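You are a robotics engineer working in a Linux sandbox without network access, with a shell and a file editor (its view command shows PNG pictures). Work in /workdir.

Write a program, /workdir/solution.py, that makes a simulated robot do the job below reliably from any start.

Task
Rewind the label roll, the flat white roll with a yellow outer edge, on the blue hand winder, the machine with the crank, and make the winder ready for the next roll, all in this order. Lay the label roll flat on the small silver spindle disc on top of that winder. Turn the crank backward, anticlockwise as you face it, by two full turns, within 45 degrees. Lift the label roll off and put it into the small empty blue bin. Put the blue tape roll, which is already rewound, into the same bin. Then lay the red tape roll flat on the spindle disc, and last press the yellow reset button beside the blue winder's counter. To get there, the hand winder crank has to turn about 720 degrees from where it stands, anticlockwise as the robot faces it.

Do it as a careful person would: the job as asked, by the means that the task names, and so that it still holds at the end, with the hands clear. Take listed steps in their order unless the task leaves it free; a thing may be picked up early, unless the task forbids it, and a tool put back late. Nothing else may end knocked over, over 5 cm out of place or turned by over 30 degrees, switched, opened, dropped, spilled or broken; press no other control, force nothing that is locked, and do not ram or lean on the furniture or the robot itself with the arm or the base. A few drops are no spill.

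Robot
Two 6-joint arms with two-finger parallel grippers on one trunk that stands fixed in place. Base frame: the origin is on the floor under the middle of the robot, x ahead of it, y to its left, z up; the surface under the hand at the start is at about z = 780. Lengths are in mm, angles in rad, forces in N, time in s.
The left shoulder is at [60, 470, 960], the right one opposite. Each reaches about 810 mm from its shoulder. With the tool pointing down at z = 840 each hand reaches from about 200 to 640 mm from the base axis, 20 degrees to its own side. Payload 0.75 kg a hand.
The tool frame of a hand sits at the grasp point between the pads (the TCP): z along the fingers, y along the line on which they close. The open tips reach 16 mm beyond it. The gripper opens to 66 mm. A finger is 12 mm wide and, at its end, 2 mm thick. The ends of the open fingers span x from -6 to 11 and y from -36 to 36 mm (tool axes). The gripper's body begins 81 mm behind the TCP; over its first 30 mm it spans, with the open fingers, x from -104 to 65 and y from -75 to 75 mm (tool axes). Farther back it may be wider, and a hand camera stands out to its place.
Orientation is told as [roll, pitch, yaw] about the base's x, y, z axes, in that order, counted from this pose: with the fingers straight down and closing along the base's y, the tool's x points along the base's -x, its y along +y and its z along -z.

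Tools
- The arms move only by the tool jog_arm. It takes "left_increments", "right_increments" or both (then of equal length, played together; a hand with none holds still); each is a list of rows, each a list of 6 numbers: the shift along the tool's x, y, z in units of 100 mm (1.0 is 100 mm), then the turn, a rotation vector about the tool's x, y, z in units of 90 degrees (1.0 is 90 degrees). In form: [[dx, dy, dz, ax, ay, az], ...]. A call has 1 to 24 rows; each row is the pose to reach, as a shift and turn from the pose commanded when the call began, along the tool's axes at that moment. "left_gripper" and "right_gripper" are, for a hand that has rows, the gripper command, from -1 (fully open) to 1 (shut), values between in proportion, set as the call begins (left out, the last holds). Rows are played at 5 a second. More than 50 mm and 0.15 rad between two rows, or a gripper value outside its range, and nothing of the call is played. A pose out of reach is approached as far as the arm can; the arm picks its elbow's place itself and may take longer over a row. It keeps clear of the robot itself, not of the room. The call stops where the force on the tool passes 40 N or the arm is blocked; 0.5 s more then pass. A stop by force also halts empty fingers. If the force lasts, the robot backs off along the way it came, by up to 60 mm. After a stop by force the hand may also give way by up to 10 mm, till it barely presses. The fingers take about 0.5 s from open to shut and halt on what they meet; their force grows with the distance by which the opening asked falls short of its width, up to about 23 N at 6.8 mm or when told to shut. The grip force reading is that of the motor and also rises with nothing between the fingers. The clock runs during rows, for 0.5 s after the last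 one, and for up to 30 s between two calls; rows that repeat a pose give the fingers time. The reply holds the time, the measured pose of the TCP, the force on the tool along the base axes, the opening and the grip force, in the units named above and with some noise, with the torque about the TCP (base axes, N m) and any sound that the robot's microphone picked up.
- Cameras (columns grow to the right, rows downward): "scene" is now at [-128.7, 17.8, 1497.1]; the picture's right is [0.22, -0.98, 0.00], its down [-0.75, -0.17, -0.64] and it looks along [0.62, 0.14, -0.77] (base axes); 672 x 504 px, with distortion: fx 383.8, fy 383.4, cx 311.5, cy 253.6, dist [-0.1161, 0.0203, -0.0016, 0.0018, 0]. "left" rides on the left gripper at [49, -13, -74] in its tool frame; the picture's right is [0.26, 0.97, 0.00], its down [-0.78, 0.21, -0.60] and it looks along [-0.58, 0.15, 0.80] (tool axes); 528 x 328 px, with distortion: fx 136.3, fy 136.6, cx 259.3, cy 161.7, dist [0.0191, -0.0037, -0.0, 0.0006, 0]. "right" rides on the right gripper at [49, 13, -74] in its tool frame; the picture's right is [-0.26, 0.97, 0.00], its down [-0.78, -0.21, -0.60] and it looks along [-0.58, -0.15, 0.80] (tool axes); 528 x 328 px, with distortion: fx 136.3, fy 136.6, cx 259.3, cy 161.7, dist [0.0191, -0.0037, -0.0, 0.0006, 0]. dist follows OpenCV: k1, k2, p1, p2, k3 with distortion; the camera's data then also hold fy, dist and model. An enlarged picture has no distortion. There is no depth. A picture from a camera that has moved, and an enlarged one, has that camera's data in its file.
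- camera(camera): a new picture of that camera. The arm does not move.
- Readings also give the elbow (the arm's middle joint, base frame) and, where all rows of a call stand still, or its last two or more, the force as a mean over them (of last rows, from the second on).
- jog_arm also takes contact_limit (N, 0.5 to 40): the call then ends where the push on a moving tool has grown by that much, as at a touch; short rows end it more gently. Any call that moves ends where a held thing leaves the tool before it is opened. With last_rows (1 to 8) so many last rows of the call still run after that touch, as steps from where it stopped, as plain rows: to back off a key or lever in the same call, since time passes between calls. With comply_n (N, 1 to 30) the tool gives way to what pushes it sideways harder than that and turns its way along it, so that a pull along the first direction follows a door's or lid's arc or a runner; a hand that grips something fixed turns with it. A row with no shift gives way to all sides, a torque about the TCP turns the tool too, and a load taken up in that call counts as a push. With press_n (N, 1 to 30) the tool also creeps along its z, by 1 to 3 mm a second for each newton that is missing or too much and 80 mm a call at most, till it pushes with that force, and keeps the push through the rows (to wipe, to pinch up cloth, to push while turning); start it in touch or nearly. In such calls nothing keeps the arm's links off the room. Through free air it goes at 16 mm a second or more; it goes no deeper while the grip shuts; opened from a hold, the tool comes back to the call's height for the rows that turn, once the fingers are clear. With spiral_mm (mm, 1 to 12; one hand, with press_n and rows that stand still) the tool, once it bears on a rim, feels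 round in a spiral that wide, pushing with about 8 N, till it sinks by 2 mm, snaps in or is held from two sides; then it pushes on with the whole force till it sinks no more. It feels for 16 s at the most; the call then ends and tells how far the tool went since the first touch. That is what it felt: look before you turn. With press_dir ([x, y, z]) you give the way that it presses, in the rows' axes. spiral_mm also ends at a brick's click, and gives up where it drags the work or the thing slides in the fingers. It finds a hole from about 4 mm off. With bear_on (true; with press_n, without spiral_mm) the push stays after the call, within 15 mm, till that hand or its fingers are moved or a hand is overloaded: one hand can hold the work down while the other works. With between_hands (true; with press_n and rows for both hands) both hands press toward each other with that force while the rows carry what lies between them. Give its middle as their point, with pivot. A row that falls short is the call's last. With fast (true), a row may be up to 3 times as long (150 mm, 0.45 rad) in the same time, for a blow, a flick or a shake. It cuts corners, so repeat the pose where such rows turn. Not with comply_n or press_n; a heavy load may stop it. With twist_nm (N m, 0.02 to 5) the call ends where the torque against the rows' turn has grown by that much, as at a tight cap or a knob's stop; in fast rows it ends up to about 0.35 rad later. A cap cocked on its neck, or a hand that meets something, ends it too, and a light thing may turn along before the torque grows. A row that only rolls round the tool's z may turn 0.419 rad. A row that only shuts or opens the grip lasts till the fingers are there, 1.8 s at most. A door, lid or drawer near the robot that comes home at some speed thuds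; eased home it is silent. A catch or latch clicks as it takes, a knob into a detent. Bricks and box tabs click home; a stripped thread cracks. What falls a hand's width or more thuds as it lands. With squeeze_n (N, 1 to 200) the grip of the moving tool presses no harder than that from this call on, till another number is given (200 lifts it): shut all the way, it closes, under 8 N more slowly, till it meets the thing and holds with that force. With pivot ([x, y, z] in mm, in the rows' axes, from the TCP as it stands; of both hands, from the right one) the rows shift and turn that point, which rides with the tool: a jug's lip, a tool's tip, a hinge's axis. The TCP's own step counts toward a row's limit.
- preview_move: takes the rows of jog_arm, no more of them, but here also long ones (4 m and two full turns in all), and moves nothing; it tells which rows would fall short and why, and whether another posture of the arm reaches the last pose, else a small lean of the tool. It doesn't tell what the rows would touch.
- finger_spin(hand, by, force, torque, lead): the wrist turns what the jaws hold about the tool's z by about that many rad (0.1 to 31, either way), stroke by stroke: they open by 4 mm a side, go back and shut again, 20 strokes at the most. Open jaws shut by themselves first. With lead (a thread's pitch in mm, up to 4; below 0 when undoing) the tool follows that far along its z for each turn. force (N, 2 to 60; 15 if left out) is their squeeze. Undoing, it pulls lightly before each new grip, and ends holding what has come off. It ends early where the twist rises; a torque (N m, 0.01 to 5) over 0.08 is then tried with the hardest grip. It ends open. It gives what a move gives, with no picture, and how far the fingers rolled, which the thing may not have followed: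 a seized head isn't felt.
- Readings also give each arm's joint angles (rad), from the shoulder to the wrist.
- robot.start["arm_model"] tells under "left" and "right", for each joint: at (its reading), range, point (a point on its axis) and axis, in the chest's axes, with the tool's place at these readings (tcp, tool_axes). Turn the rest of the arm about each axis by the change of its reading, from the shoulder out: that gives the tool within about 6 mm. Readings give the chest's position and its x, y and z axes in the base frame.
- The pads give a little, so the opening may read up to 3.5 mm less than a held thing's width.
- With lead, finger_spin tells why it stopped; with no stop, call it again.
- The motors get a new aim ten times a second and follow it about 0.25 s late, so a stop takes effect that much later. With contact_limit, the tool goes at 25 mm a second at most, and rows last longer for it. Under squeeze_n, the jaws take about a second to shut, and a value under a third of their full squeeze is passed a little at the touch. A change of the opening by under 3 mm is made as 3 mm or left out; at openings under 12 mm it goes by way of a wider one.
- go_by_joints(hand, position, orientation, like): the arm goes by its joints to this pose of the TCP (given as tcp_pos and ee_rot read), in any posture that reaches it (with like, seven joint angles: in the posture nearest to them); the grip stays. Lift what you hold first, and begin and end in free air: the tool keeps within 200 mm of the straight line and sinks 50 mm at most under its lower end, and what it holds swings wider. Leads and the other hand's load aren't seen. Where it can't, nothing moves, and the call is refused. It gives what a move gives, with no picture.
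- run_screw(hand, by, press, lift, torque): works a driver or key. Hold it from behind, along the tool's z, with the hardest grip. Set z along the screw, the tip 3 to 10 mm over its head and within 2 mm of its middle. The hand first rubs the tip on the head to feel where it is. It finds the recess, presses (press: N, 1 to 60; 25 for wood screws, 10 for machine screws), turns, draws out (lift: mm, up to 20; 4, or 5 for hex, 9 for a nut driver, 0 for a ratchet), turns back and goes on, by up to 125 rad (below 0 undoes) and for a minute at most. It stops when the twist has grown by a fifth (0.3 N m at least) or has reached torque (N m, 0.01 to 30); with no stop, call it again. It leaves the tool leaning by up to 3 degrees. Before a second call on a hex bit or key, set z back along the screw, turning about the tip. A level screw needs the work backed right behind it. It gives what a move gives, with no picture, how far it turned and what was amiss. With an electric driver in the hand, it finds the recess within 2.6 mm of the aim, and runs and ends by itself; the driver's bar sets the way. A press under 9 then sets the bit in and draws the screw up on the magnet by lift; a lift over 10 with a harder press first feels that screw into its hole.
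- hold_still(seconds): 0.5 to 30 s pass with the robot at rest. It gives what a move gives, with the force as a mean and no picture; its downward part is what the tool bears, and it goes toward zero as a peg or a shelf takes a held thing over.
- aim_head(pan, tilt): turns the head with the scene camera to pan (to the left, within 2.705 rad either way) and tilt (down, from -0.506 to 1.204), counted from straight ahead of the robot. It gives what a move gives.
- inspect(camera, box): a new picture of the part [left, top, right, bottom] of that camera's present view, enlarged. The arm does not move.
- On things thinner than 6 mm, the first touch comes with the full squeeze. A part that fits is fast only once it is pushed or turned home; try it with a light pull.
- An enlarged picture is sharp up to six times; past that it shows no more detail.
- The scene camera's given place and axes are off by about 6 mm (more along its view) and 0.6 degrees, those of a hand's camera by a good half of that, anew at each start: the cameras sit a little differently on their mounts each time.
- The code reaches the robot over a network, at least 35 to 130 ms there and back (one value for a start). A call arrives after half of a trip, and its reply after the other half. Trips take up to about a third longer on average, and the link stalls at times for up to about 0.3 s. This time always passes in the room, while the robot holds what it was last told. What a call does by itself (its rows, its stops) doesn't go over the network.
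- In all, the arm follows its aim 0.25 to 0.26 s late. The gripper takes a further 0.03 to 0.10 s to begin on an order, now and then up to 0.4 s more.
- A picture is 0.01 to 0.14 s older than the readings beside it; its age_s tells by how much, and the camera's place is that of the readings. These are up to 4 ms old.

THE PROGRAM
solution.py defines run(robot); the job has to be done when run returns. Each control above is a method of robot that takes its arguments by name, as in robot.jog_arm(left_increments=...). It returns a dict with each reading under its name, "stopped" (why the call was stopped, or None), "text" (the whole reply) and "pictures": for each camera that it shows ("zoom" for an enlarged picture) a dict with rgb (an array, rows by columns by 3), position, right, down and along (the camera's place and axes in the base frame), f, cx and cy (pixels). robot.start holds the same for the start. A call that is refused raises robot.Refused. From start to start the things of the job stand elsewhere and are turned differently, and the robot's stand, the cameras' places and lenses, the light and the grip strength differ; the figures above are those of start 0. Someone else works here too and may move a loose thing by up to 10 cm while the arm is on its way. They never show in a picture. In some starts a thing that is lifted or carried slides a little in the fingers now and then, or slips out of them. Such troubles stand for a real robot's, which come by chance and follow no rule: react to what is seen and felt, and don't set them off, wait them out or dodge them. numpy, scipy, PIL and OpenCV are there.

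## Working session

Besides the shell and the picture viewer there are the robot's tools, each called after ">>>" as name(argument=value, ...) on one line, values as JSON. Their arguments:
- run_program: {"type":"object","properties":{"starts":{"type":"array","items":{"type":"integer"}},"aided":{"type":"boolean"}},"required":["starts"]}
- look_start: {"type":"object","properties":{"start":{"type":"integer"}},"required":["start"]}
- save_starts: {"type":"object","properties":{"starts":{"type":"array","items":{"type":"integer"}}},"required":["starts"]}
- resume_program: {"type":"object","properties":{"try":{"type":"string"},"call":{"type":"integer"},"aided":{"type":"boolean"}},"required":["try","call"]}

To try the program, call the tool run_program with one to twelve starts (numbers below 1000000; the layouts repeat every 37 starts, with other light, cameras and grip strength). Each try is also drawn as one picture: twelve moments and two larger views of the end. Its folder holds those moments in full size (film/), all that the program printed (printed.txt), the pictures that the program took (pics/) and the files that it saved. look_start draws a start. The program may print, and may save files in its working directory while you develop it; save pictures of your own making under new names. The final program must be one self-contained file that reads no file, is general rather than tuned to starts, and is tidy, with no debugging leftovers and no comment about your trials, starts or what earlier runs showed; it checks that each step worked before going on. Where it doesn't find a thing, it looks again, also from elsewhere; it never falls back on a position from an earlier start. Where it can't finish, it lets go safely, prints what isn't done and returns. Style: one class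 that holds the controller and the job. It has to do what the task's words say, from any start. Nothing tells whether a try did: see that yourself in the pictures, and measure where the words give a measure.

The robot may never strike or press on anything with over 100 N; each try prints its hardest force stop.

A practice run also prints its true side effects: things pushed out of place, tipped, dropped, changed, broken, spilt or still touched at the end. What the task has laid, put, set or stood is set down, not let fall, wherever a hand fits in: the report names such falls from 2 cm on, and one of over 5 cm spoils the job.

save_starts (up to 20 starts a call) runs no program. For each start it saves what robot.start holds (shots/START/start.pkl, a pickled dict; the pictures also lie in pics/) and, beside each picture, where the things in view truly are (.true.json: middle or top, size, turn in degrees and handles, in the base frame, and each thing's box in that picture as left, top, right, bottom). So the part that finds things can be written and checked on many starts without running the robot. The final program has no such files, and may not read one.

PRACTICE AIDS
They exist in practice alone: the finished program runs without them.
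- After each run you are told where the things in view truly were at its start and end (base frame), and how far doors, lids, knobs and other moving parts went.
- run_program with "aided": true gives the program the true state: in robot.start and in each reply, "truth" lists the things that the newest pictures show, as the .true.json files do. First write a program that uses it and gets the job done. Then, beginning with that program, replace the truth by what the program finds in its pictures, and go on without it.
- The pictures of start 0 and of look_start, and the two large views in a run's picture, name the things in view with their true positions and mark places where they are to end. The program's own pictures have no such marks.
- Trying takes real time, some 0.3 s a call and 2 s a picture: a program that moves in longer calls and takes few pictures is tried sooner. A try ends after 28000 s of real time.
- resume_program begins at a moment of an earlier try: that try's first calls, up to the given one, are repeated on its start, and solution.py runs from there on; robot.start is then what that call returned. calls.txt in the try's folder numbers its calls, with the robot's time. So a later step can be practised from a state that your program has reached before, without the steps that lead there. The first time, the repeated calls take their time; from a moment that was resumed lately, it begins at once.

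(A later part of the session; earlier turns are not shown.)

View /workdir/v/ends_021.png

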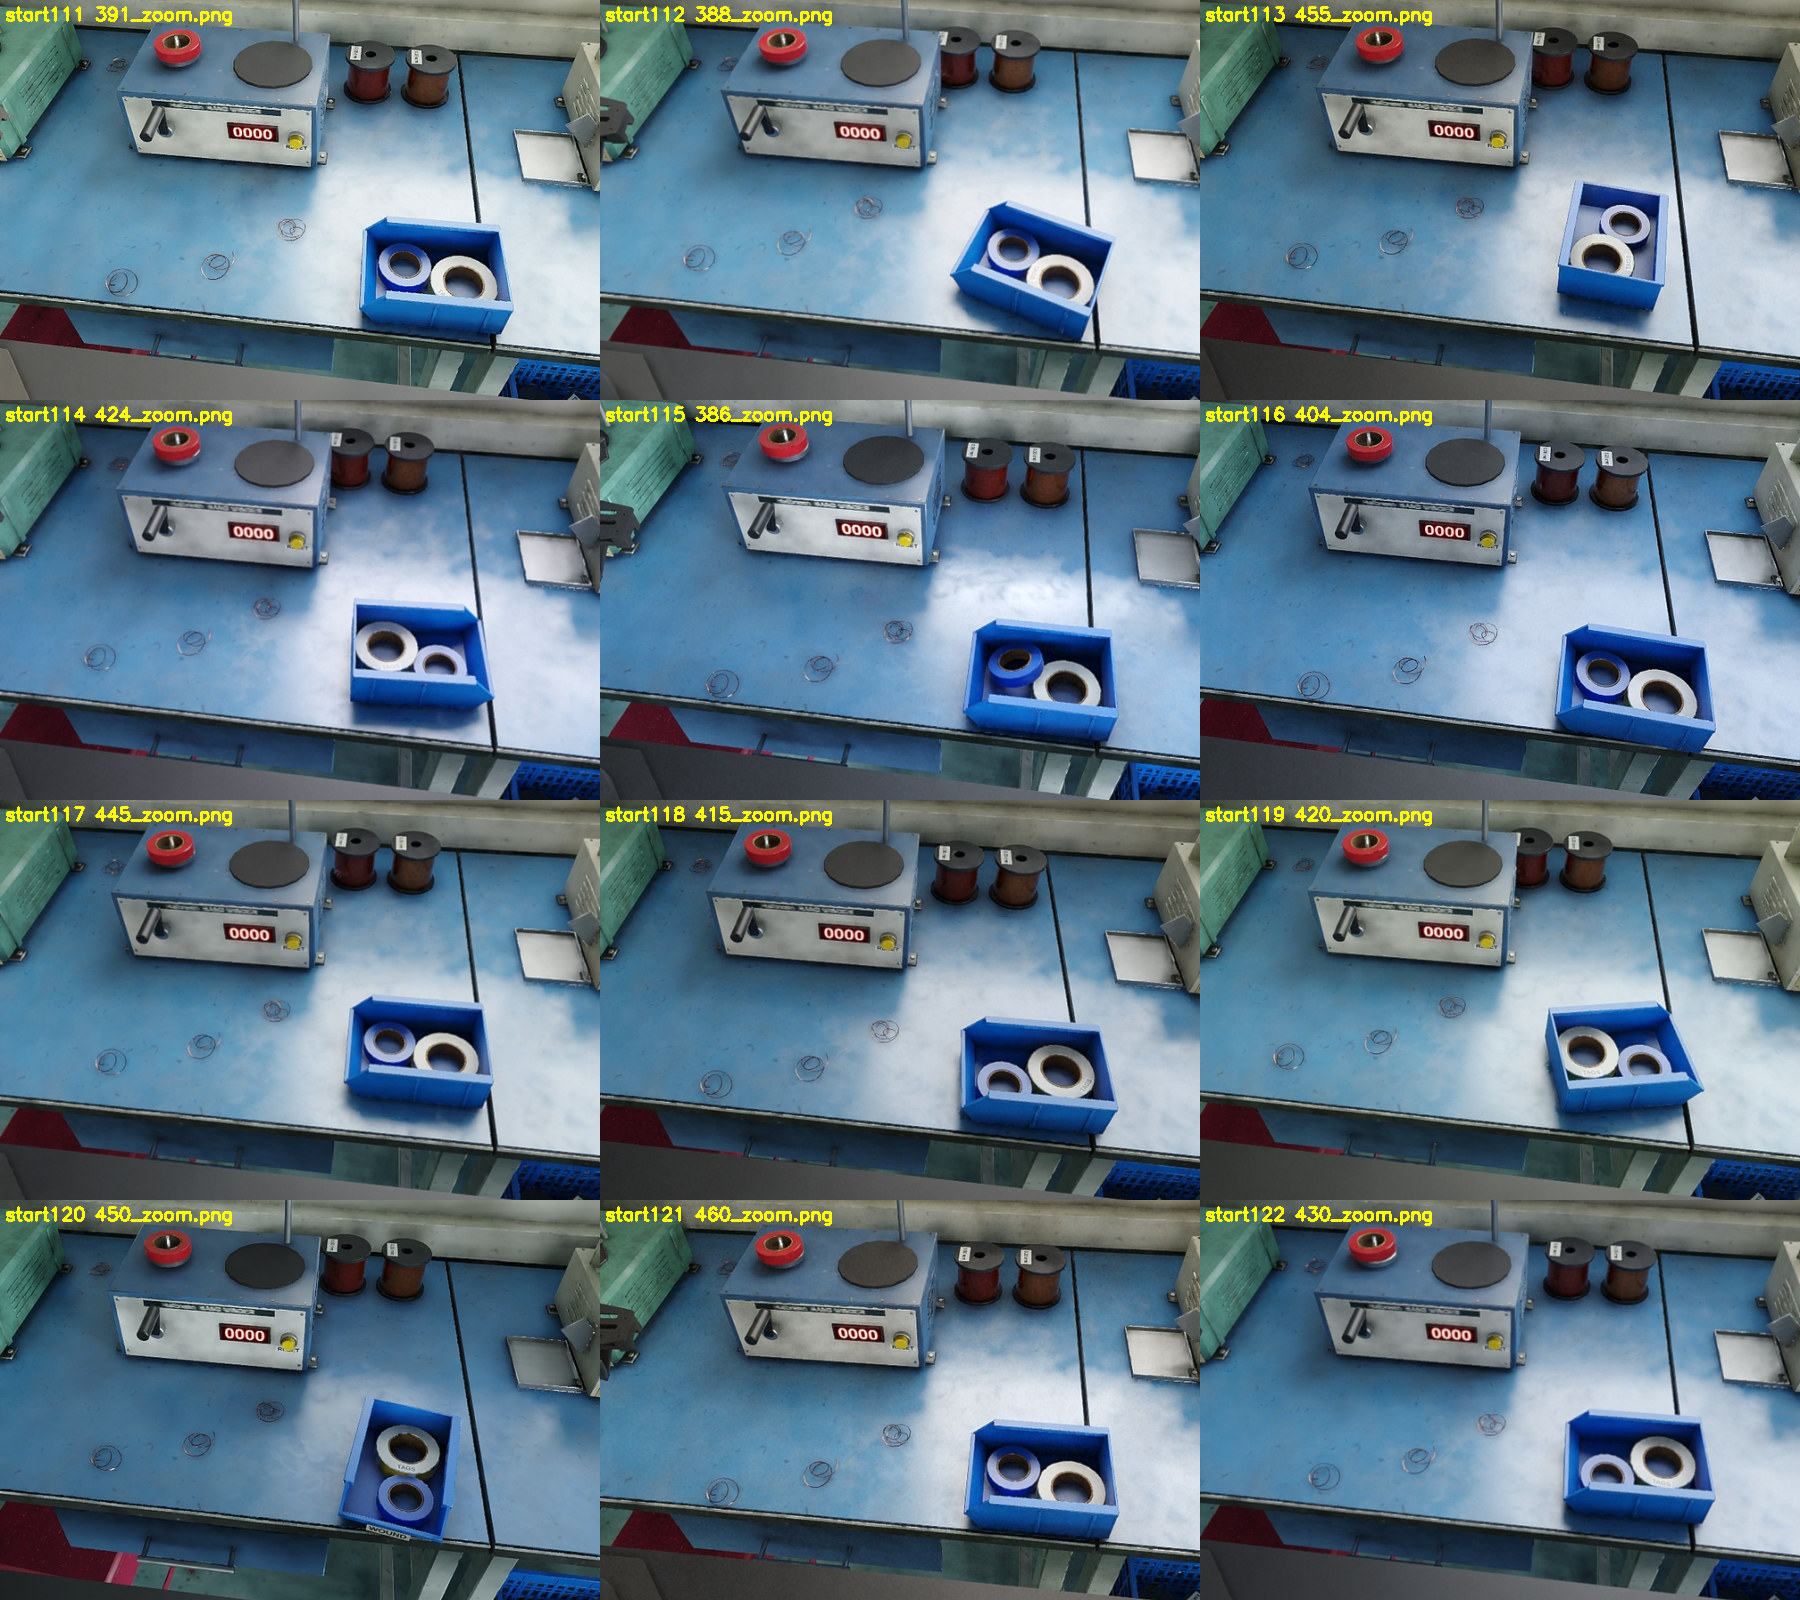

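```bash
cd /workdir && head -5 runs/021_start111/calls.txt | cut -c1-250; for s in 111 112 113 116 117 120 121; do echo "== $s: $(wc -l < runs/021_start$s/calls.txt) lines"; grep -n -i -B1 -A1 "stop" runs/021_start$s/calls.txt | cut -c1-260; done
```

```text
1 0.8 s go_by_joints
2 3.9 s jog_arm
3 4.7 s go_by_joints
4 5.4 s jog_arm
5 5.5 s camera
== 111: 348 lines
== 112: 347 lines
== 113: 410 lines
== 116: 361 lines
== 117: 398 lines
== 120: 403 lines
== 121: 413 lines
```

```bash
cd /workdir && printf "import sys\nsys.path.insert(0,'/workdir')\nfrom dbg import run\n" > solution.py && cat dbg.py | head -120 && df -h /workdir | tail -1
```

```text
"""dev wrapper: logs to log.txt, overlays to ov/, raw shots to shots.pkl"""
import os,sys,time,pickle,traceback,json
import numpy as np,cv2
import job
from job import *
np.set_printoptions(precision=1,suppress=True,linewidth=220)
def f(a,n=1): return '['+' '.join(f'{v:.{n}f}' for v in np.ravel(a))+']'
class Spy:
    def __init__(s,r,o): s._r=r; s._o=o; s.start=r.start; s.Refused=r.Refused; s.n=0; s.truth={}
    def __getattr__(s,k):
        fn=getattr(s._r,k)
        def g(**kw):
            s.n+=1; r=fn(**kw)
            for t in r.get('truth') or []:
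                if t['name'].startswith('hand winder') and 'now' in t: s.truth[t['name']]=t['now']
            snd=[l for l in r.get('text','').split('\n') if any(w in l for w in('sound','heard','click','thud'))]
            if snd or r.get('stopped'): s._o.log('REPLY',k,str(snd)[:150],(r.get('stopped') or '')[:80])
            s.last=r; return r
        return g
class Dbg(WinderJob):
    def __init__(s,robot):
        s.out=open('log.txt','w'); s.k=0; os.makedirs('ov',exist_ok=True); os.makedirs('raw',exist_ok=True); s.t0=time.process_time(); s.ov=None; s.depth=0
        super().__init__(Spy(robot,s))
    def log(s,*a): print(f"c{s.robot.n} t{s.reply.get('t',0):.0f}",' '*s.depth,*a,file=s.out,flush=True)
    def flush(s):
        if s.ov is not None: cv2.imwrite(f'ov/{s.k:03d}.jpg',s.ov)
    def picture(s,camera,region=None):
        s.flush(); sh=super().picture(camera,region); s.k+=1; sh['k']=s.k; sh['cam']=camera
        s.ov=cv2.resize(sh['rgb'][...,::-1],None,fx=2,fy=2,interpolation=cv2.INTER_CUBIC)
        if camera in HANDS:
            cs,_=cv2.findContours((sh['mask']<.5).astype(np.uint8),cv2.RETR_LIST,cv2.CHAIN_APPROX_SIMPLE); cv2.drawContours(s.ov,[c*2 for c in cs],-1,(0,128,255),1)
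        cv2.putText(s.ov,str(s.k),(5,30),0,1,(0,255,255),2)
        st={k:getattr(s,k) for k in('reply','aim','shift','twist','mount','load','winder','bin','crank','rolls','litter','shoulder','white','trim','pan','crank_goal','usual_shift','error_at_winder','setbacks')}
        st['reply']={k:v for k,v in st['reply'].items() if k not in('pictures','text')}
        raw={k:v for k,v in sh.items() if k not in('rgb','tone','edges','colours','mask')}
        raw['png']=cv2.imencode('.png',sh['rgb'])[1]; raw['mask']=cv2.imencode('.png',sh['mask'].astype(np.uint8))[1]
        pickle.dump((raw,st,s.robot.last.get('truth')),open(f'raw/{s.k:03d}.pkl','wb'))
        return sh
    def locate(s,shot,build,pose,doubt,others=(),wide=True):
        p,sc=super().locate(shot,build,pose,doubt,others,wide)
        s.fits=getattr(s,'fits',[])+[(p,sc,shot,build,others)]
        return p,sc
    def correct(s,h,seen,known):
        a=s.pose(h); super().correct(h,seen,known); b=s.pose(h)
        s.log('corr',h[0],f(b.p-a.p),f(turn_of(b.R@a.R.T)/DEG),'shift',f(s.shift[h]),'tw',f(turn_of(s.twist[h])/DEG))
    def move(s,h,goal,step=15.,within=None,free=True):
        n=s.robot.n; super().move(h,goal,step,within,free); p=s.pose(h)
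        s.log('move',h[0],f(goal.p,0),'err',f(p.p-goal.p),f'{np.linalg.norm(turn_of(p.R@goal.R.T))/DEG:.1f}d','n',s.robot.n-n,'F',f(s.reply[h+'_ft_force'],0))
    def sweep_handle(s,h,angles,leans,back,**k):
        super().sweep_handle(h,angles,leans,back,**k)
        if not back: s.log('sweep',f(np.array(angles)/DEG,0),'lean',f(np.array(leans)/DEG,0),'err',f(s.pose(h).p-s.crank_pose(angles[1],leans[1]).p),'F',f(s.reply[h+'_ft_force'],0),'q',f(s.reply[h+'_joint angles'][4:],2))
    def travel(s,h,goal):
        super().travel(h,goal); p=s.pose(h); q,r=s.joints(h,s.reading(h))
        s.log('travel',h[0],f(goal.p,0),'err',f(p.p-goal.p),f'tilt {np.arccos(-goal.R[2,2])/DEG:.0f} q',f(q,2),f'r{r:.0f} trim',f(s.trim[h]*1000,0))
    def set_gap(s,h,g):
        super().set_gap(h,g); s.log('gap',h[0],f'{g:.0f} ->',s.gap(h))
    def look(s,h):
        if not s.holds(h): return super().look(h)
        a=s.load.grip; s.fits=[]; r=super().look(h); b=s.load.grip
        s.drawbest(); s.fits=[x for x in s.fits]; d=compose(a,inverse(b)); s.log('load #%d'%s.k,f(s.fits[-1][1],2),'d',f(d.p),f(turn_of(d.R)/DEG),'grip',f(b.p),'gap',s.gap(s.load.hand)); s.fits=[]; return r
    def draw(s,shot,build,p,others=(),col=(0,255,0)):
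        m,so=build(p,shot['frame'].p); m=s.visible(shot,m,[*so,*others])
        for q in s.project(shot,m.edges[:,:3]): cv2.circle(s.ov,tuple(((q+.5)*2).astype(int)),1,col,-1)
    def drawbest(s):
        if s.fits:
            p,sc,shot,build,others=max(s.fits,key=lambda x:x[1][0] if x[2]['cam']!='scene' and len(s.fits)!=3 else x[1].prod())
            if shot['k']==s.k: s.draw(shot,build,p,others,(0,255,0) if sc[0]>.45 else (255,0,255))
    def find_litter(s,shot):
        L=super().find_litter(shot)
        for t in L:
            for q in s.project(shot,circle(t.p,26,16)[:,:3]): cv2.circle(s.ov,tuple(((q+.5)*2).astype(int)),2,(0,0,255),-1)
        return L
def wrap(name,post=None,pre=None):
    def g(s,*a,**k):
        if pre: s.log(name,pre(s,*a))
        s.fits=[]; s.depth+=bool(pre)
        try: r=getattr(super(Dbg,s),name)(*a,**k)
        except Exception as e:
            s.drawbest(); s.log(name,'#%d'%s.k,'EXC',repr(e)[:160],[f(x[1],2) for x in s.fits[-6:]]); raise
        finally: s.depth-=bool(pre)
        if post: s.drawbest(); s.log(name,'#%d'%s.k,post(s,r,*a))
        return r
    setattr(Dbg,name,g)
P=lambda p:'None' if p is None else f(p.p,0)+f(turn_of(p.R)/DEG,0)
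best=lambda s:[f(x[1],2) for x in sorted(s.fits,key=lambda x:-x[1].prod())[:3]]
wrap('find_roll',lambda s,r,sh,n,*a:f'{n} {P(r[0])} {r[1]:.2f} {best(s)}')
wrap('find_bin',lambda s,r,*a:f'{P(r)} {best(s)}')
wrap('find_winder',lambda s,r,*a:f'{P(r)} {f(s.fits[-1][1],2)}')
cr=lambda s,r,*a:f'{s.crank/DEG:.0f} truth {s.robot.truth.get("hand winder crank")} {f([x[1][0] for x in s.fits],2)}'
wrap('look_at_crank',cr); wrap('sight_crank',cr)
wrap('sight_well',lambda s,r,*a:f([x[1][0] for x in s.fits],2))
wrap('still_there',lambda s,r,*a:f([x[1][0] for x in s.fits],2))
wrap('vantage',lambda s,r,h,sh,hov,*a:f(r.p-hov.p,0))
wrap('stroke',lambda s,r,h,*a:f'shift {f(s.shift[h])} F {f(s.reply[h+"_ft_force"],0)}')
wrap('calibrate_camera',lambda s,r,h:f'{f(s.mount[h].p)} {f(s.fits[-1][1],2)}')
wrap('push',lambda s,r,*a:f'got {r:.1f} of {a[3]:.0f} truth {s.robot.truth}')
wrap('destinations',lambda s,r,*a:' '.join(f'{k}{f(p.p[:2],0)}{af:.0f}+{c[:len(c)//2].min():.0f}/{c[len(c)//2:].min():.0f}' for k,p,af,c in r))
for n in('draw_nearer','bring','pick','put','wind','press_reset','withdraw','seek','let_go'): wrap(n,pre=lambda s,*a:' '.join(x for x in a if isinstance(x,str)))
def run(robot,fn=None):
    j=Dbg(robot)
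    try: (fn or Dbg.run)(j)
    except Exception:
        j.log(traceback.format_exc()); print(traceback.format_exc()[-500:])
    j.flush(); j.log('end cpu',time.process_time()-j.t0)
/dev/vda        252G  6.2G   75G   8% /
```

>>> run_program(starts=[123,124,125,126,127,128,129,130,131,132,133,134], aided=false)

```text
start 123: the program ran to its end; ended at 542 s after 376 calls; force stops 0; side effects: none; picture: runs/022_start123/film.png
truly, at the start (base frame, mm): tag roll middle [317.0, 82.0, 793.0], turned -103.0 degrees; hand winder spindle top [690.0, 340.0, 944.0], turned -90.0 degrees; hand winder crank middle [539.0, 340.0, 900.0], turned to -0.0 degrees (shut 0.0, open 360.0); wound bin middle [394.0, -121.0, 815.0], turned 90.0 degrees; tape roll middle [548.0, -18.0, 789.0], turned -90.0 degrees; tape roll middle [569.0, -126.0, 789.0], turned -57.0 degrees; hand winder reset button middle [566.0, 115.0, 860.0], slid to -0.0 (shut 0.0, open 6.0); wire offcut middle [369.0, 345.0, 784.0], turned 58.0 degrees; wire offcut middle [415.0, 210.0, 784.0], turned -1.0 degrees; hand winder spindle middle [690.0, 340.0, 939.0], turned to -0.0 degrees (shut 0.0, open 360.0); wire offcut middle [500.0, 107.0, 784.0], turned -111.0 degrees
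truly, at the end (base frame, mm): tag roll middle [346.0, -100.0, 797.0], turned -116.0 degrees; hand winder spindle top [690.0, 340.0, 944.0], turned -89.0 degrees; hand winder crank middle [539.0, 340.0, 900.0], turned to -719.8 degrees (shut 0.0, open 360.0); wound bin middle [393.0, -118.0, 815.0], turned 89.0 degrees; tape roll middle [429.0, -125.0, 793.0], turned 161.0 degrees; tape roll middle [688.0, 339.0, 953.0], turned -79.0 degrees; hand winder reset button middle [566.0, 115.0, 860.0], slid to -0.0 (shut 0.0, open 6.0); wire offcut middle [369.0, 345.0, 784.0], turned 58.0 degrees; slot liner former power switch middle [564.0, -460.0, 842.0], turned to 0.0 degrees (shut 0.0, open 90.0); bobbin middle [386.0, 745.0, 800.0], turned 180.0 degrees; coil winder start button middle [516.0, 710.0, 845.0], slid to -0.0 (shut 0.0, open 6.0); slot liner former guard middle [688.0, -505.0, 978.0], turned to -0.0 degrees (shut 0.0, open 95.0); wire offcut middle [415.0, 210.0, 784.0], turned -1.0 degrees; slot liner former start button middle [566.0, -750.0, 848.0], slid to -0.0 (shut 0.0, open 6.0); coil winder reset button middle [516.0, 780.0, 845.0], slid to -0.0 (shut 0.0, open 6.0); slot liner former creasing roller middle [710.0, -500.0, 950.0], turned to 0.0 degrees (shut 0.0, open 360.0)
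truly, parts that move: hand winder crank turns from 0 (shut) to 360 (open) degrees: -0 at the start, -719.8 to -0 on the way, -719.8 at the end; hand winder reset button slides from 0 (shut) to 6 (open) mm: -0 at the start, -0 to 6 on the way, -0 at the end; hand winder spindle turns from 0 (shut) to 360 (open) degrees: -0 at the start, -4318.5 to -0 on the way, -4318.5 at the end; coil winder start button slides from 0 (shut) to 6 (open) mm: -0 at the start, -0 to -0 on the way, -0 at the end; coil winder reset button slides from 0 (shut) to 6 (open) mm: -0 at the start, -0 to -0 on the way, -0 at the end; slot liner former power switch turns from 0 (shut) to 90 (open) degrees: 0 at the start, 0 to 0 on the way, 0 at the end; slot liner former guard turns from 0 (shut) to 95 (open) degrees: -0 at the start, -0 to -0 on the way, -0 at the end; slot liner former creasing roller turns from 0 (shut) to 360 (open) degrees: 0 at the start, 0 to 0 on the way, 0 at the end
The job is done.

start 124: the program ran to its end; ended at 571 s after 395 calls; force stops 1, the hardest at 40 N; side effects: none; picture: runs/022_start124/film.png
truly, at the start (base frame, mm): tag roll middle [389.0, 34.0, 793.0], turned -93.0 degrees; hand winder spindle top [690.0, 290.0, 944.0], turned -90.0 degrees; hand winder crank middle [539.0, 290.0, 900.0], turned to -0.0 degrees (shut 0.0, open 360.0); wound bin middle [379.0, -161.0, 815.0], turned 71.0 degrees; tape roll middle [564.0, -37.0, 789.0], turned 93.0 degrees; tape roll middle [638.0, -208.0, 789.0], turned -147.0 degrees; hand winder reset button middle [566.0, 65.0, 860.0], slid to -0.0 (shut 0.0, open 6.0); wire offcut middle [395.0, 209.0, 784.0], turned -1.0 degrees; wire offcut middle [349.0, 344.0, 784.0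], turned 58.0 degrees; wire offcut middle [480.0, 106.0, 784.0], turned -111.0 degrees
truly, at the end (base frame, mm): tag roll middle [341.0, -130.0, 797.0], turned -105.0 degrees; hand winder spindle top [690.0, 290.0, 944.0], turned -97.0 degrees; hand winder crank middle [539.0, 291.0, 900.0], turned to -721.1 degrees (shut 0.0, open 360.0); wound bin middle [379.0, -158.0, 815.0], turned 70.0 degrees; tape roll middle [407.0, -187.0, 793.0], turned 43.0 degrees; tape roll middle [691.0, 292.0, 953.0], turned -92.0 degrees; hand winder reset button middle [566.0, 65.0, 860.0], slid to -0.0 (shut 0.0, open 6.0); wire offcut middle [349.0, 344.0, 784.0], turned 58.0 degrees; bobbin middle [386.0, 695.0, 800.0], turned 180.0 degrees; coil winder start button middle [516.0, 660.0, 845.0], slid to -0.0 (shut 0.0, open 6.0); slot liner former power switch middle [564.0, -510.0, 842.0], turned to 0.0 degrees (shut 0.0, open 90.0); bobbin middle [378.0, 780.0, 800.0], turned -154.0 degrees; slot liner former guard middle [688.0, -555.0, 978.0], turned to -0.0 degrees (shut 0.0, open 95.0); wire offcut middle [395.0, 209.0, 784.0], turned -1.0 degrees; slot liner former creasing roller middle [710.0, -550.0, 950.0], turned to 0.0 degrees (shut 0.0, open 360.0); bobbin middle [391.0, 865.0, 800.0], turned -143.0 degrees
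truly, parts that move: hand winder crank turns from 0 (shut) to 360 (open) degrees: -0 at the start, -736.7 to 0.9 on the way, -721.1 at the end; hand winder reset button slides from 0 (shut) to 6 (open) mm: -0 at the start, -0 to 6 on the way, -0 at the end; coil winder start button slides from 0 (shut) to 6 (open) mm: -0 at the start, -0 to -0 on the way, -0 at the end; coil winder reset button slides from 0 (shut) to 6 (open) mm: -0 at the start, -0 to -0 on the way, -0 at the end; hand winder spindle turns from 0 (shut) to 360 (open) degrees: -0 at the start, -4420.2 to 5.4 on the way, -4326.6 at the end; hand winder spindle turns from 0 (shut) to 360 (open) degrees: -0 at the start, -0 to -0 on the way, -0 at the end; slot liner former power switch turns from 0 (shut) to 90 (open) degrees: 0 at the start, 0 to 0 on the way, 0 at the end; slot liner former guard turns from 0 (shut) to 95 (open) degrees: -0 at the start, -0 to -0 on the way, -0 at the end
A step went wrong: the left hand does not get where it should
The job is done.

start 125: the program ran to its end; ended at 588 s after 404 calls; force stops 0; side effects: none; picture: runs/022_start125/film.png
truly, at the start (base frame, mm): tag roll middle [331.0, 84.0, 793.0], turned 77.0 degrees; hand winder spindle top [690.0, 390.0, 944.0], turned -90.0 degrees; hand winder crank middle [539.0, 390.0, 900.0], turned to -0.0 degrees (shut 0.0, open 360.0); wound bin middle [372.0, -87.0, 815.0], turned 93.0 degrees; tape roll middle [525.0, 108.0, 789.0], turned 164.0 degrees; tape roll middle [583.0, -65.0, 789.0], turned -106.0 degrees; hand winder reset button middle [566.0, 165.0, 860.0], slid to -0.0 (shut 0.0, open 6.0); wire offcut middle [346.0, 260.0, 784.0], turned -1.0 degrees; wire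 offcut middle [431.0, 157.0, 784.0], turned -111.0 degrees; wire offcut middle [300.0, 395.0, 784.0], turned 58.0 degrees; slot liner former power switch middle [564.0, -410.0, 842.0], turned to 0.0 degrees (shut 0.0, open 90.0); slot liner former guard middle [688.0, -455.0, 978.0], turned to -0.0 degrees (shut 0.0, open 95.0)
truly, at the end (base frame, mm): tag roll middle [327.0, -107.0, 797.0], turned 44.0 degrees; hand winder spindle top [690.0, 390.0, 944.0], turned -105.0 degrees; hand winder crank middle [539.0, 391.0, 900.0], turned to -722.5 degrees (shut 0.0, open 360.0); wound bin middle [371.0, -85.0, 815.0], turned 95.0 degrees; tape roll middle [406.0, -60.0, 793.0], turned -157.0 degrees; tape roll middle [688.0, 393.0, 953.0], turned -71.0 degrees; hand winder reset button middle [566.0, 165.0, 860.0], slid to -0.0 (shut 0.0, open 6.0); wire offcut middle [300.0, 395.0, 784.0], turned 58.0 degrees; slot liner former power switch middle [564.0, -410.0, 842.0], turned to 0.0 degrees (shut 0.0, open 90.0); wire offcut middle [346.0, 260.0, 784.0], turned -1.0 degrees; slot liner former guard middle [688.0, -455.0, 978.0], turned to -0.0 degrees (shut 0.0, open 95.0); coil winder start button middle [516.0, 760.0, 845.0], slid to -0.0 (shut 0.0, open 6.0); hand winder spindle middle [690.0, 390.0, 939.0], turned to -4334.8 degrees (shut 0.0, open 360.0); bobbin middle [386.0, 795.0, 800.0], turned 180.0 degrees; slot liner former creasing roller middle [710.0, -450.0, 950.0], turned to 0.0 degrees (shut 0.0, open 360.0); slot lining bench first drawer middle [467.0, -590.0, 627.0], slid to 0.0 (shut 0.0, open 340.0)
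truly, parts that move: hand winder crank turns from 0 (shut) to 360 (open) degrees: -0 at the start, -722.5 to -0 on the way, -722.5 at the end; hand winder reset button slides from 0 (shut) to 6 (open) mm: -0 at the start, -0 to 6 on the way, -0 at the end; slot liner former power switch turns from 0 (shut) to 90 (open) degrees: 0 at the start, 0 to 0 on the way, 0 at the end; slot liner former guard turns from 0 (shut) to 95 (open) degrees: -0 at the start, -0 to -0 on the way, -0 at the end; coil winder start button slides from 0 (shut) to 6 (open) mm: -0 at the start, -0 to -0 on the way, -0 at the end; hand winder spindle turns from 0 (shut) to 360 (open) degrees: -0 at the start, -4334.8 to -0 on the way, -4334.8 at the end; coil winder reset button slides from 0 (shut) to 6 (open) mm: -0 at the start, -0 to -0 on the way, -0 at the end; slot liner former start button slides from 0 (shut) to 6 (open) mm: -0 at the start, -0 to -0 on the way, -0 at the end
A step went wrong: the label roll has been moved
The job is done.

start 126: the program ran to its end; ended at 512 s after 357 calls; force stops 0; side effects: none; picture: runs/022_start126/film.png
truly, at the start (base frame, mm): tag roll middle [323.0, 135.0, 793.0], turned 26.0 degrees; hand winder spindle top [690.0, 390.0, 944.0], turned -90.0 degrees; hand winder crank middle [539.0, 390.0, 900.0], turned to -0.0 degrees (shut 0.0, open 360.0); wound bin middle [343.0, -66.0, 815.0], turned 172.0 degrees; tape roll middle [529.0, 13.0, 789.0], turned -97.0 degrees; tape roll middle [635.0, -79.0, 789.0], turned 87.0 degrees; hand winder reset button middle [566.0, 165.0, 860.0], slid to -0.0 (shut 0.0, open 6.0); wire offcut middle [367.0, 260.0, 784.0], turned -1.0 degrees; wire offcut middle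 [321.0, 395.0, 784.0], turned 58.0 degrees; slot liner former power switch middle [564.0, -410.0, 842.0], turned to 0.0 degrees (shut 0.0, open 90.0); wire offcut middle [452.0, 157.0, 784.0], turned -111.0 degrees; slot liner former guard middle [688.0, -455.0, 978.0], turned to -0.0 degrees (shut 0.0, open 95.0)
truly, at the end (base frame, mm): tag roll middle [326.0, -112.0, 797.0], turned 69.0 degrees; hand winder spindle top [690.0, 390.0, 944.0], turned -91.0 degrees; hand winder crank middle [539.0, 390.0, 900.0], turned to -720.2 degrees (shut 0.0, open 360.0); wound bin middle [342.0, -67.0, 815.0], turned 171.0 degrees; tape roll middle [371.0, -35.0, 793.0], turned -141.0 degrees; tape roll middle [690.0, 395.0, 953.0], turned -160.0 degrees; hand winder reset button middle [566.0, 165.0, 860.0], slid to -0.0 (shut 0.0, open 6.0); wire offcut middle [321.0, 395.0, 784.0], turned 58.0 degrees; slot liner former power switch middle [564.0, -410.0, 842.0], turned to 0.0 degrees (shut 0.0, open 90.0); wire offcut middle [367.0, 260.0, 784.0], turned -1.0 degrees; slot liner former guard middle [688.0, -455.0, 978.0], turned to -0.0 degrees (shut 0.0, open 95.0); coil winder start button middle [516.0, 760.0, 845.0], slid to -0.0 (shut 0.0, open 6.0); bobbin middle [386.0, 795.0, 800.0], turned 180.0 degrees; hand winder spindle middle [690.0, 390.0, 939.0], turned to -4321.4 degrees (shut 0.0, open 360.0); slot liner former creasing roller middle [710.0, -450.0, 950.0], turned to 0.0 degrees (shut 0.0, open 360.0); slot lining bench first drawer middle [467.0, -590.0, 627.0], slid to 0.0 (shut 0.0, open 340.0)
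truly, parts that move: hand winder crank turns from 0 (shut) to 360 (open) degrees: -0 at the start, -720.2 to -0 on the way, -720.2 at the end; hand winder reset button slides from 0 (shut) to 6 (open) mm: -0 at the start, -0 to 6 on the way, -0 at the end; slot liner former power switch turns from 0 (shut) to 90 (open) degrees: 0 at the start, 0 to 0 on the way, 0 at the end; slot liner former guard turns from 0 (shut) to 95 (open) degrees: -0 at the start, -0 to -0 on the way, -0 at the end; coil winder start button slides from 0 (shut) to 6 (open) mm: -0 at the start, -0 to -0 on the way, -0 at the end; hand winder spindle turns from 0 (shut) to 360 (open) degrees: -0 at the start, -4321.4 to -0 on the way, -4321.4 at the end; coil winder reset button slides from 0 (shut) to 6 (open) mm: -0 at the start, -0 to -0 on the way, -0 at the end; slot liner former start button slides from 0 (shut) to 6 (open) mm: -0 at the start, -0 to -0 on the way, -0 at the end
The job is done.

start 127: the program ran to its end; ended at 515 s after 360 calls; force stops 1, the hardest at 40 N; side effects: none; picture: runs/022_start127/film.png
truly, at the start (base frame, mm): tag roll middle [377.0, 125.0, 793.0], turned -22.0 degrees; hand winder spindle top [740.0, 390.0, 944.0], turned -90.0 degrees; hand winder crank middle [589.0, 390.0, 900.0], turned to -0.0 degrees (shut 0.0, open 360.0); wound bin middle [399.0, -86.0, 815.0], turned -93.0 degrees; tape roll middle [507.0, 56.0, 789.0], turned 98.0 degrees; tape roll middle [625.0, -69.0, 789.0], turned 110.0 degrees; hand winder reset button middle [616.0, 165.0, 860.0], slid to -0.0 (shut 0.0, open 6.0); wire offcut middle [390.0, 260.0, 784.0], turned -1.0 degrees; wire offcut middle [344.0, 395.0, 784.0], turned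 58.0 degrees; wire offcut middle [475.0, 157.0, 784.0], turned -111.0 degrees; slot liner former power switch middle [614.0, -410.0, 842.0], turned to 0.0 degrees (shut 0.0, open 90.0)
truly, at the end (base frame, mm): tag roll middle [444.0, -83.0, 797.0], turned 139.0 degrees; hand winder spindle top [740.0, 390.0, 944.0], turned -29.0 degrees; hand winder crank middle [589.0, 384.0, 899.0], turned to -709.9 degrees (shut 0.0, open 360.0); wound bin middle [398.0, -87.0, 815.0], turned -93.0 degrees; tape roll middle [361.0, -105.0, 793.0], turned 166.0 degrees; tape roll middle [736.0, 387.0, 953.0], turned -177.0 degrees; hand winder reset button middle [616.0, 165.0, 860.0], slid to -0.0 (shut 0.0, open 6.0); wire offcut middle [344.0, 395.0, 784.0], turned 58.0 degrees; wire offcut middle [390.0, 260.0, 784.0], turned -1.0 degrees; slot liner former power switch middle [614.0, -410.0, 842.0], turned to 0.0 degrees (shut 0.0, open 90.0); bobbin middle [436.0, 795.0, 800.0], turned 180.0 degrees; coil winder start button middle [566.0, 760.0, 845.0], slid to -0.0 (shut 0.0, open 6.0); slot liner former start button middle [616.0, -700.0, 848.0], slid to -0.0 (shut 0.0, open 6.0); slot liner former guard middle [738.0, -455.0, 978.0], turned to -0.0 degrees (shut 0.0, open 95.0); slot lining bench first drawer middle [517.0, -590.0, 627.0], slid to 0.0 (shut 0.0, open 340.0); bobbin middle [428.0, 880.0, 800.0], turned -154.0 degrees
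truly, parts that move: hand winder crank turns from 0 (shut) to 360 (open) degrees: -0 at the start, -709.9 to 0.4 on the way, -709.9 at the end; hand winder reset button slides from 0 (shut) to 6 (open) mm: -0 at the start, -0 to 6 on the way, -0 at the end; slot liner former power switch turns from 0 (shut) to 90 (open) degrees: 0 at the start, 0 to 0 on the way, 0 at the end; coil winder start button slides from 0 (shut) to 6 (open) mm: -0 at the start, -0 to -0 on the way, -0 at the end; hand winder spindle turns from 0 (shut) to 360 (open) degrees: -0 at the start, -4259.4 to 2.7 on the way, -4259.4 at the end; coil winder reset button slides from 0 (shut) to 6 (open) mm: -0 at the start, -0 to -0 on the way, -0 at the end; slot liner former start button slides from 0 (shut) to 6 (open) mm: -0 at the start, -0 to -0 on the way, -0 at the end; slot liner former guard turns from 0 (shut) to 95 (open) degrees: -0 at the start, -0 to -0 on the way, -0 at the end
A step went wrong: the blue tape roll has been moved
The job is done.

start 128: the program ran to its end; ended at 548 s after 375 calls; force stops 0; side effects: none; picture: runs/022_start128/film.png
truly, at the start (base frame, mm): tag roll middle [324.0, 106.0, 793.0], turned 63.0 degrees; hand winder spindle top [690.0, 390.0, 944.0], turned -90.0 degrees; hand winder crank middle [539.0, 390.0, 900.0], turned to -0.0 degrees (shut 0.0, open 360.0); wound bin middle [364.0, -84.0, 815.0], turned -85.0 degrees; tape roll middle [577.0, 80.0, 789.0], turned 81.0 degrees; tape roll middle [662.0, -107.0, 789.0], turned -52.0 degrees; hand winder reset button middle [566.0, 165.0, 860.0], slid to -0.0 (shut 0.0, open 6.0); wire offcut middle [312.0, 395.0, 784.0], turned 58.0 degrees; wire offcut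 middle [358.0, 260.0, 784.0], turned -1.0 degrees; hand winder spindle middle [690.0, 390.0, 939.0], turned to -0.0 degrees (shut 0.0, open 360.0); slot liner former power switch middle [564.0, -410.0, 842.0], turned to 0.0 degrees (shut 0.0, open 90.0); wire offcut middle [443.0, 157.0, 784.0], turned -111.0 degrees; slot liner former guard middle [688.0, -455.0, 978.0], turned to -0.0 degrees (shut 0.0, open 95.0)
truly, at the end (base frame, mm): tag roll middle [413.0, -91.0, 797.0], turned 112.0 degrees; hand winder spindle top [690.0, 390.0, 944.0], turned -67.0 degrees; hand winder crank middle [539.0, 388.0, 900.0], turned to -716.1 degrees (shut 0.0, open 360.0); wound bin middle [365.0, -84.0, 815.0], turned -85.0 degrees; tape roll middle [327.0, -70.0, 793.0], turned 67.0 degrees; tape roll middle [688.0, 391.0, 953.0], turned 59.0 degrees; hand winder reset button middle [566.0, 165.0, 860.0], slid to -0.0 (shut 0.0, open 6.0); wire offcut middle [312.0, 395.0, 784.0], turned 58.0 degrees; slot liner former power switch middle [564.0, -410.0, 842.0], turned to 0.0 degrees (shut 0.0, open 90.0); wire offcut middle [358.0, 260.0, 784.0], turned -1.0 degrees; coil winder start button middle [516.0, 760.0, 845.0], slid to -0.0 (shut 0.0, open 6.0); bobbin middle [386.0, 795.0, 800.0], turned 180.0 degrees; slot liner former guard middle [688.0, -455.0, 978.0], turned to -0.0 degrees (shut 0.0, open 95.0); hand winder spindle middle [690.0, 390.0, 939.0], turned to -4296.6 degrees (shut 0.0, open 360.0); slot liner former creasing roller middle [710.0, -450.0, 950.0], turned to 0.0 degrees (shut 0.0, open 360.0); slot lining bench first drawer middle [467.0, -590.0, 627.0], slid to 0.0 (shut 0.0, open 340.0)
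truly, parts that move: hand winder crank turns from 0 (shut) to 360 (open) degrees: -0 at the start, -716.8 to -0 on the way, -716.1 at the end; hand winder reset button slides from 0 (shut) to 6 (open) mm: -0 at the start, -0 to 6 on the way, -0 at the end; hand winder spindle turns from 0 (shut) to 360 (open) degrees: -0 at the start, -4300.6 to -0 on the way, -4296.6 at the end; slot liner former power switch turns from 0 (shut) to 90 (open) degrees: 0 at the start, 0 to 0 on the way, 0 at the end; slot liner former guard turns from 0 (shut) to 95 (open) degrees: -0 at the start, -0 to -0 on the way, -0 at the end; coil winder start button slides from 0 (shut) to 6 (open) mm: -0 at the start, -0 to -0 on the way, -0 at the end; coil winder reset button slides from 0 (shut) to 6 (open) mm: -0 at the start, -0 to -0 on the way, -0 at the end; slot liner former start button slides from 0 (shut) to 6 (open) mm: -0 at the start, -0 to -0 on the way, -0 at the end
The job is done.

start 129: the program ran to its end; ended at 620 s after 428 calls; force stops 0; side effects: none; picture: runs/022_start129/film.png
truly, at the start (base frame, mm): tag roll middle [335.0, 44.0, 793.0], turned 83.0 degrees; hand winder spindle top [690.0, 290.0, 944.0], turned -90.0 degrees; hand winder crank middle [539.0, 290.0, 900.0], turned to -0.0 degrees (shut 0.0, open 360.0); wound bin middle [372.0, -135.0, 815.0], turned 89.0 degrees; tape roll middle [532.0, 26.0, 789.0], turned 146.0 degrees; tape roll middle [619.0, -125.0, 789.0], turned 124.0 degrees; hand winder reset button middle [566.0, 65.0, 860.0], slid to -0.0 (shut 0.0, open 6.0); wire offcut middle [352.0, 160.0, 784.0], turned -1.0 degrees; wire offcut middle [306.0, 295.0, 784.0], turned 58.0 degrees; wire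 offcut middle [437.0, 57.0, 784.0], turned -111.0 degrees; slot liner former power switch middle [564.0, -510.0, 842.0], turned to 0.0 degrees (shut 0.0, open 90.0); slot liner former guard middle [688.0, -555.0, 978.0], turned to -0.0 degrees (shut 0.0, open 95.0); hand winder spindle middle [690.0, 290.0, 939.0], turned to -0.0 degrees (shut 0.0, open 360.0)
truly, at the end (base frame, mm): tag roll middle [391.0, -119.0, 797.0], turned 113.0 degrees; hand winder spindle top [690.0, 290.0, 944.0], turned -108.0 degrees; hand winder crank middle [539.0, 292.0, 900.0], turned to -723.0 degrees (shut 0.0, open 360.0); wound bin middle [436.0, -135.0, 815.0], turned 88.0 degrees; tape roll middle [470.0, -152.0, 793.0], turned 135.0 degrees; tape roll middle [687.0, 288.0, 953.0], turned 108.0 degrees; hand winder reset button middle [566.0, 65.0, 860.0], slid to -0.0 (shut 0.0, open 6.0); slot liner former power switch middle [564.0, -510.0, 842.0], turned to 0.0 degrees (shut 0.0, open 90.0); bobbin middle [386.0, 695.0, 800.0], turned 180.0 degrees; coil winder start button middle [516.0, 660.0, 845.0], slid to -0.0 (shut 0.0, open 6.0); wire offcut middle [306.0, 295.0, 784.0], turned 58.0 degrees; bobbin middle [378.0, 780.0, 800.0], turned -154.0 degrees; slot liner former guard middle [688.0, -555.0, 978.0], turned to -0.0 degrees (shut 0.0, open 95.0); slot liner former creasing roller middle [710.0, -550.0, 950.0], turned to 0.0 degrees (shut 0.0, open 360.0); wire offcut middle [352.0, 160.0, 784.0], turned -1.0 degrees; bobbin middle [391.0, 865.0, 800.0], turned -143.0 degrees
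truly, parts that move: hand winder crank turns from 0 (shut) to 360 (open) degrees: -0 at the start, -723 to 1.1 on the way, -723 at the end; hand winder reset button slides from 0 (shut) to 6 (open) mm: -0 at the start, -0 to 6 on the way, -0 at the end; slot liner former power switch turns from 0 (shut) to 90 (open) degrees: 0 at the start, 0 to 0 on the way, 0 at the end; slot liner former guard turns from 0 (shut) to 95 (open) degrees: -0 at the start, -0 to -0 on the way, -0 at the end; hand winder spindle turns from 0 (shut) to 360 (open) degrees: -0 at the start, -4338.3 to 6.6 on the way, -4338.3 at the end; coil winder start button slides from 0 (shut) to 6 (open) mm: -0 at the start, -0 to -0 on the way, -0 at the end; coil winder reset button slides from 0 (shut) to 6 (open) mm: -0 at the start, -0 to -0 on the way, -0 at the end; slot liner former creasing roller turns from 0 (shut) to 360 (open) degrees: 0 at the start, 0 to 0 on the way, 0 at the end
A step went wrong: the right camera does not show what it should
The job is done.

start 130: the program ran to its end; ended at 509 s after 346 calls; force stops 0; side effects: none; picture: runs/022_start130/film.png
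truly, at the start (base frame, mm): tag roll middle [311.0, 109.0, 793.0], turned -167.0 degrees; hand winder spindle top [690.0, 390.0, 944.0], turned -90.0 degrees; hand winder crank middle [539.0, 390.0, 900.0], turned to -0.0 degrees (shut 0.0, open 360.0); wound bin middle [357.0, -65.0, 815.0], turned -180.0 degrees; tape roll middle [497.0, 28.0, 789.0], turned 22.0 degrees; tape roll middle [614.0, -108.0, 789.0], turned 88.0 degrees; hand winder reset button middle [566.0, 165.0, 860.0], slid to -0.0 (shut 0.0, open 6.0); wire offcut middle [306.0, 395.0, 784.0], turned 58.0 degrees; wire offcut middle [352.0, 260.0, 784.0], turned -1.0 degrees; hand winder spindle middle [690.0, 390.0, 939.0], turned to -0.0 degrees (shut 0.0, open 360.0); slot liner former power switch middle [564.0, -410.0, 842.0], turned to 0.0 degrees (shut 0.0, open 90.0); wire offcut middle [437.0, 157.0, 784.0], turned -111.0 degrees; slot liner former guard middle [688.0, -455.0, 978.0], turned to -0.0 degrees (shut 0.0, open 95.0)
truly, at the end (base frame, mm): tag roll middle [345.0, -116.0, 797.0], turned -145.0 degrees; hand winder spindle top [690.0, 390.0, 944.0], turned -100.0 degrees; hand winder crank middle [539.0, 391.0, 900.0], turned to -721.6 degrees (shut 0.0, open 360.0); wound bin middle [355.0, -66.0, 815.0], turned 179.0 degrees; tape roll middle [338.0, -29.0, 793.0], turned -29.0 degrees; tape roll middle [690.0, 392.0, 953.0], turned -172.0 degrees; hand winder reset button middle [566.0, 165.0, 860.0], slid to -0.0 (shut 0.0, open 6.0); wire offcut middle [306.0, 395.0, 784.0], turned 58.0 degrees; slot liner former power switch middle [564.0, -410.0, 842.0], turned to 0.0 degrees (shut 0.0, open 90.0); wire offcut middle [352.0, 260.0, 784.0], turned -1.0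 degrees; coil winder start button middle [516.0, 760.0, 845.0], slid to -0.0 (shut 0.0, open 6.0); bobbin middle [386.0, 795.0, 800.0], turned 180.0 degrees; slot liner former guard middle [688.0, -455.0, 978.0], turned to -0.0 degrees (shut 0.0, open 95.0); hand winder spindle middle [690.0, 390.0, 939.0], turned to -4329.8 degrees (shut 0.0, open 360.0); slot liner former creasing roller middle [710.0, -450.0, 950.0], turned to 0.0 degrees (shut 0.0, open 360.0); slot lining bench first drawer middle [467.0, -590.0, 627.0], slid to 0.0 (shut 0.0, open 340.0)
truly, parts that move: hand winder crank turns from 0 (shut) to 360 (open) degrees: -0 at the start, -721.8 to 0.4 on the way, -721.6 at the end; hand winder reset button slides from 0 (shut) to 6 (open) mm: -0 at the start, -0 to 6 on the way, -0 at the end; hand winder spindle turns from 0 (shut) to 360 (open) degrees: -0 at the start, -4331 to 2.4 on the way, -4329.8 at the end; slot liner former power switch turns from 0 (shut) to 90 (open) degrees: 0 at the start, 0 to 0 on the way, 0 at the end; slot liner former guard turns from 0 (shut) to 95 (open) degrees: -0 at the start, -0 to -0 on the way, -0 at the end; coil winder start button slides from 0 (shut) to 6 (open) mm: -0 at the start, -0 to -0 on the way, -0 at the end; coil winder reset button slides from 0 (shut) to 6 (open) mm: -0 at the start, -0 to -0 on the way, -0 at the end; slot liner former start button slides from 0 (shut) to 6 (open) mm: -0 at the start, -0 to -0 on the way, -0 at the end
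The job is done.

start 131: the program ran to its end; ended at 548 s after 368 calls; force stops 1, the hardest at 40 N; side effects: none; picture: runs/022_start131/film.png
truly, at the start (base frame, mm): tag roll middle [319.0, 60.0, 793.0], turned -171.0 degrees; hand winder spindle top [690.0, 340.0, 944.0], turned -90.0 degrees; hand winder crank middle [539.0, 340.0, 900.0], turned to -0.0 degrees (shut 0.0, open 360.0); wound bin middle [372.0, -115.0, 815.0], turned -180.0 degrees; tape roll middle [528.0, -37.0, 789.0], turned -108.0 degrees; tape roll middle [649.0, -79.0, 789.0], turned 74.0 degrees; hand winder reset button middle [566.0, 115.0, 860.0], slid to -0.0 (shut 0.0, open 6.0); wire offcut middle [367.0, 210.0, 784.0], turned -1.0 degrees; wire offcut middle [321.0, 345.0, 784.0], turned 58.0 degrees; slot liner former power switch middle [564.0, -460.0, 842.0], turned to 0.0 degrees (shut 0.0, open 90.0); slot liner former guard middle [688.0, -505.0, 978.0], turned to -0.0 degrees (shut 0.0, open 95.0); wire offcut middle [452.0, 107.0, 784.0], turned -111.0 degrees
truly, at the end (base frame, mm): tag roll middle [365.0, -159.0, 797.0], turned -144.0 degrees; hand winder spindle top [690.0, 340.0, 944.0], turned -97.0 degrees; hand winder crank middle [539.0, 341.0, 900.0], turned to -721.2 degrees (shut 0.0, open 360.0); wound bin middle [375.0, -113.0, 815.0], turned -180.0 degrees; tape roll middle [398.0, -78.0, 793.0], turned -124.0 degrees; tape roll middle [693.0, 342.0, 953.0], turned 103.0 degrees; hand winder reset button middle [566.0, 115.0, 860.0], slid to -0.0 (shut 0.0, open 6.0); wire offcut middle [321.0, 345.0, 784.0], turned 58.0 degrees; slot liner former power switch middle [564.0, -460.0, 842.0], turned to 0.0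 degrees (shut 0.0, open 90.0); coil winder start button middle [516.0, 710.0, 845.0], slid to -0.0 (shut 0.0, open 6.0); bobbin middle [386.0, 745.0, 800.0], turned 180.0 degrees; slot liner former guard middle [688.0, -505.0, 978.0], turned to -0.0 degrees (shut 0.0, open 95.0); wire offcut middle [367.0, 210.0, 784.0], turned -1.0 degrees; coil winder reset button middle [516.0, 780.0, 845.0], slid to -0.0 (shut 0.0, open 6.0); slot liner former creasing roller middle [710.0, -500.0, 950.0], turned to 0.0 degrees (shut 0.0, open 360.0); bobbin middle [378.0, 830.0, 800.0], turned -154.0 degrees
truly, parts that move: hand winder crank turns from 0 (shut) to 360 (open) degrees: -0 at the start, -721.4 to 0.1 on the way, -721.2 at the end; hand winder reset button slides from 0 (shut) to 6 (open) mm: -0 at the start, -0 to 6 on the way, -0 at the end; slot liner former power switch turns from 0 (shut) to 90 (open) degrees: 0 at the start, 0 to 0 on the way, 0 at the end; slot liner former guard turns from 0 (shut) to 95 (open) degrees: -0 at the start, -0 to -0 on the way, -0 at the end; coil winder start button slides from 0 (shut) to 6 (open) mm: -0 at the start, -0 to -0 on the way, -0 at the end; coil winder reset button slides from 0 (shut) to 6 (open) mm: -0 at the start, -0 to -0 on the way, -0 at the end; hand winder spindle turns from 0 (shut) to 360 (open) degrees: -0 at the start, -4328.3 to 0.8 on the way, -4327.2 at the end; hand winder spindle turns from 0 (shut) to 360 (open) degrees: -0 at the start, -0 to -0 on the way, -0 at the end
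A step went wrong: the red tape roll has been moved
The job is done.

start 132: the program ran to its end; ended at 512 s after 348 calls; force stops 0; side effects: none; picture: runs/022_start132/film.png
truly, at the start (base frame, mm): tag roll middle [327.0, 125.0, 793.0], turned 165.0 degrees; hand winder spindle top [690.0, 390.0, 944.0], turned -90.0 degrees; hand winder crank middle [539.0, 390.0, 900.0], turned to -0.0 degrees (shut 0.0, open 360.0); wound bin middle [350.0, -65.0, 815.0], turned -180.0 degrees; tape roll middle [532.0, 60.0, 789.0], turned -48.0 degrees; tape roll middle [590.0, -72.0, 789.0], turned -175.0 degrees; hand winder reset button middle [566.0, 165.0, 860.0], slid to -0.0 (shut 0.0, open 6.0); wire offcut middle [345.0, 260.0, 784.0], turned -1.0 degrees; wire offcut middle [299.0, 395.0, 784.0], turned 58.0 degrees; wire offcut middle [430.0, 157.0, 784.0], turned -111.0 degrees; slot liner former power switch middle [564.0, -410.0, 842.0], turned to 0.0 degrees (shut 0.0, open 90.0); slot liner former guard middle [688.0, -455.0, 978.0], turned to -0.0 degrees (shut 0.0, open 95.0)
truly, at the end (base frame, mm): tag roll middle [335.0, -113.0, 797.0], turned 84.0 degrees; hand winder spindle top [690.0, 390.0, 944.0], turned -94.0 degrees; hand winder crank middle [539.0, 390.0, 900.0], turned to -720.6 degrees (shut 0.0, open 360.0); wound bin middle [349.0, -65.0, 815.0], turned 180.0 degrees; tape roll middle [374.0, -30.0, 793.0], turned -90.0 degrees; tape roll middle [694.0, 392.0, 953.0], turned -79.0 degrees; hand winder reset button middle [566.0, 165.0, 860.0], slid to -0.0 (shut 0.0, open 6.0); wire offcut middle [299.0, 395.0, 784.0], turned 58.0 degrees; slot liner former power switch middle [564.0, -410.0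, 842.0], turned to 0.0 degrees (shut 0.0, open 90.0); wire offcut middle [345.0, 260.0, 784.0], turned -1.0 degrees; slot liner former guard middle [688.0, -455.0, 978.0], turned to -0.0 degrees (shut 0.0, open 95.0); coil winder start button middle [516.0, 760.0, 845.0], slid to -0.0 (shut 0.0, open 6.0); bobbin middle [386.0, 795.0, 800.0], turned 180.0 degrees; hand winder spindle middle [690.0, 390.0, 939.0], turned to -4323.9 degrees (shut 0.0, open 360.0); slot liner former creasing roller middle [710.0, -450.0, 950.0], turned to 0.0 degrees (shut 0.0, open 360.0); slot lining bench first drawer middle [467.0, -590.0, 627.0], slid to 0.0 (shut 0.0, open 340.0)
truly, parts that move: hand winder crank turns from 0 (shut) to 360 (open) degrees: -0 at the start, -720.6 to -0 on the way, -720.6 at the end; hand winder reset button slides from 0 (shut) to 6 (open) mm: -0 at the start, -0 to 6 on the way, -0 at the end; slot liner former power switch turns from 0 (shut) to 90 (open) degrees: 0 at the start, 0 to 0 on the way, 0 at the end; slot liner former guard turns from 0 (shut) to 95 (open) degrees: -0 at the start, -0 to -0 on the way, -0 at the end; coil winder start button slides from 0 (shut) to 6 (open) mm: -0 at the start, -0 to -0 on the way, -0 at the end; hand winder spindle turns from 0 (shut) to 360 (open) degrees: -0 at the start, -4323.9 to -0 on the way, -4323.9 at the end; coil winder reset button slides from 0 (shut) to 6 (open) mm: -0 at the start, -0 to -0 on the way, -0 at the end; slot liner former start button slides from 0 (shut) to 6 (open) mm: -0 at the start, -0 to -0 on the way, -0 at the end
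The job is done.

start 133: the program ran to its end; ended at 555 s after 396 calls; force stops 1, the hardest at 40 N; side effects: none; picture: runs/022_start133/film.png
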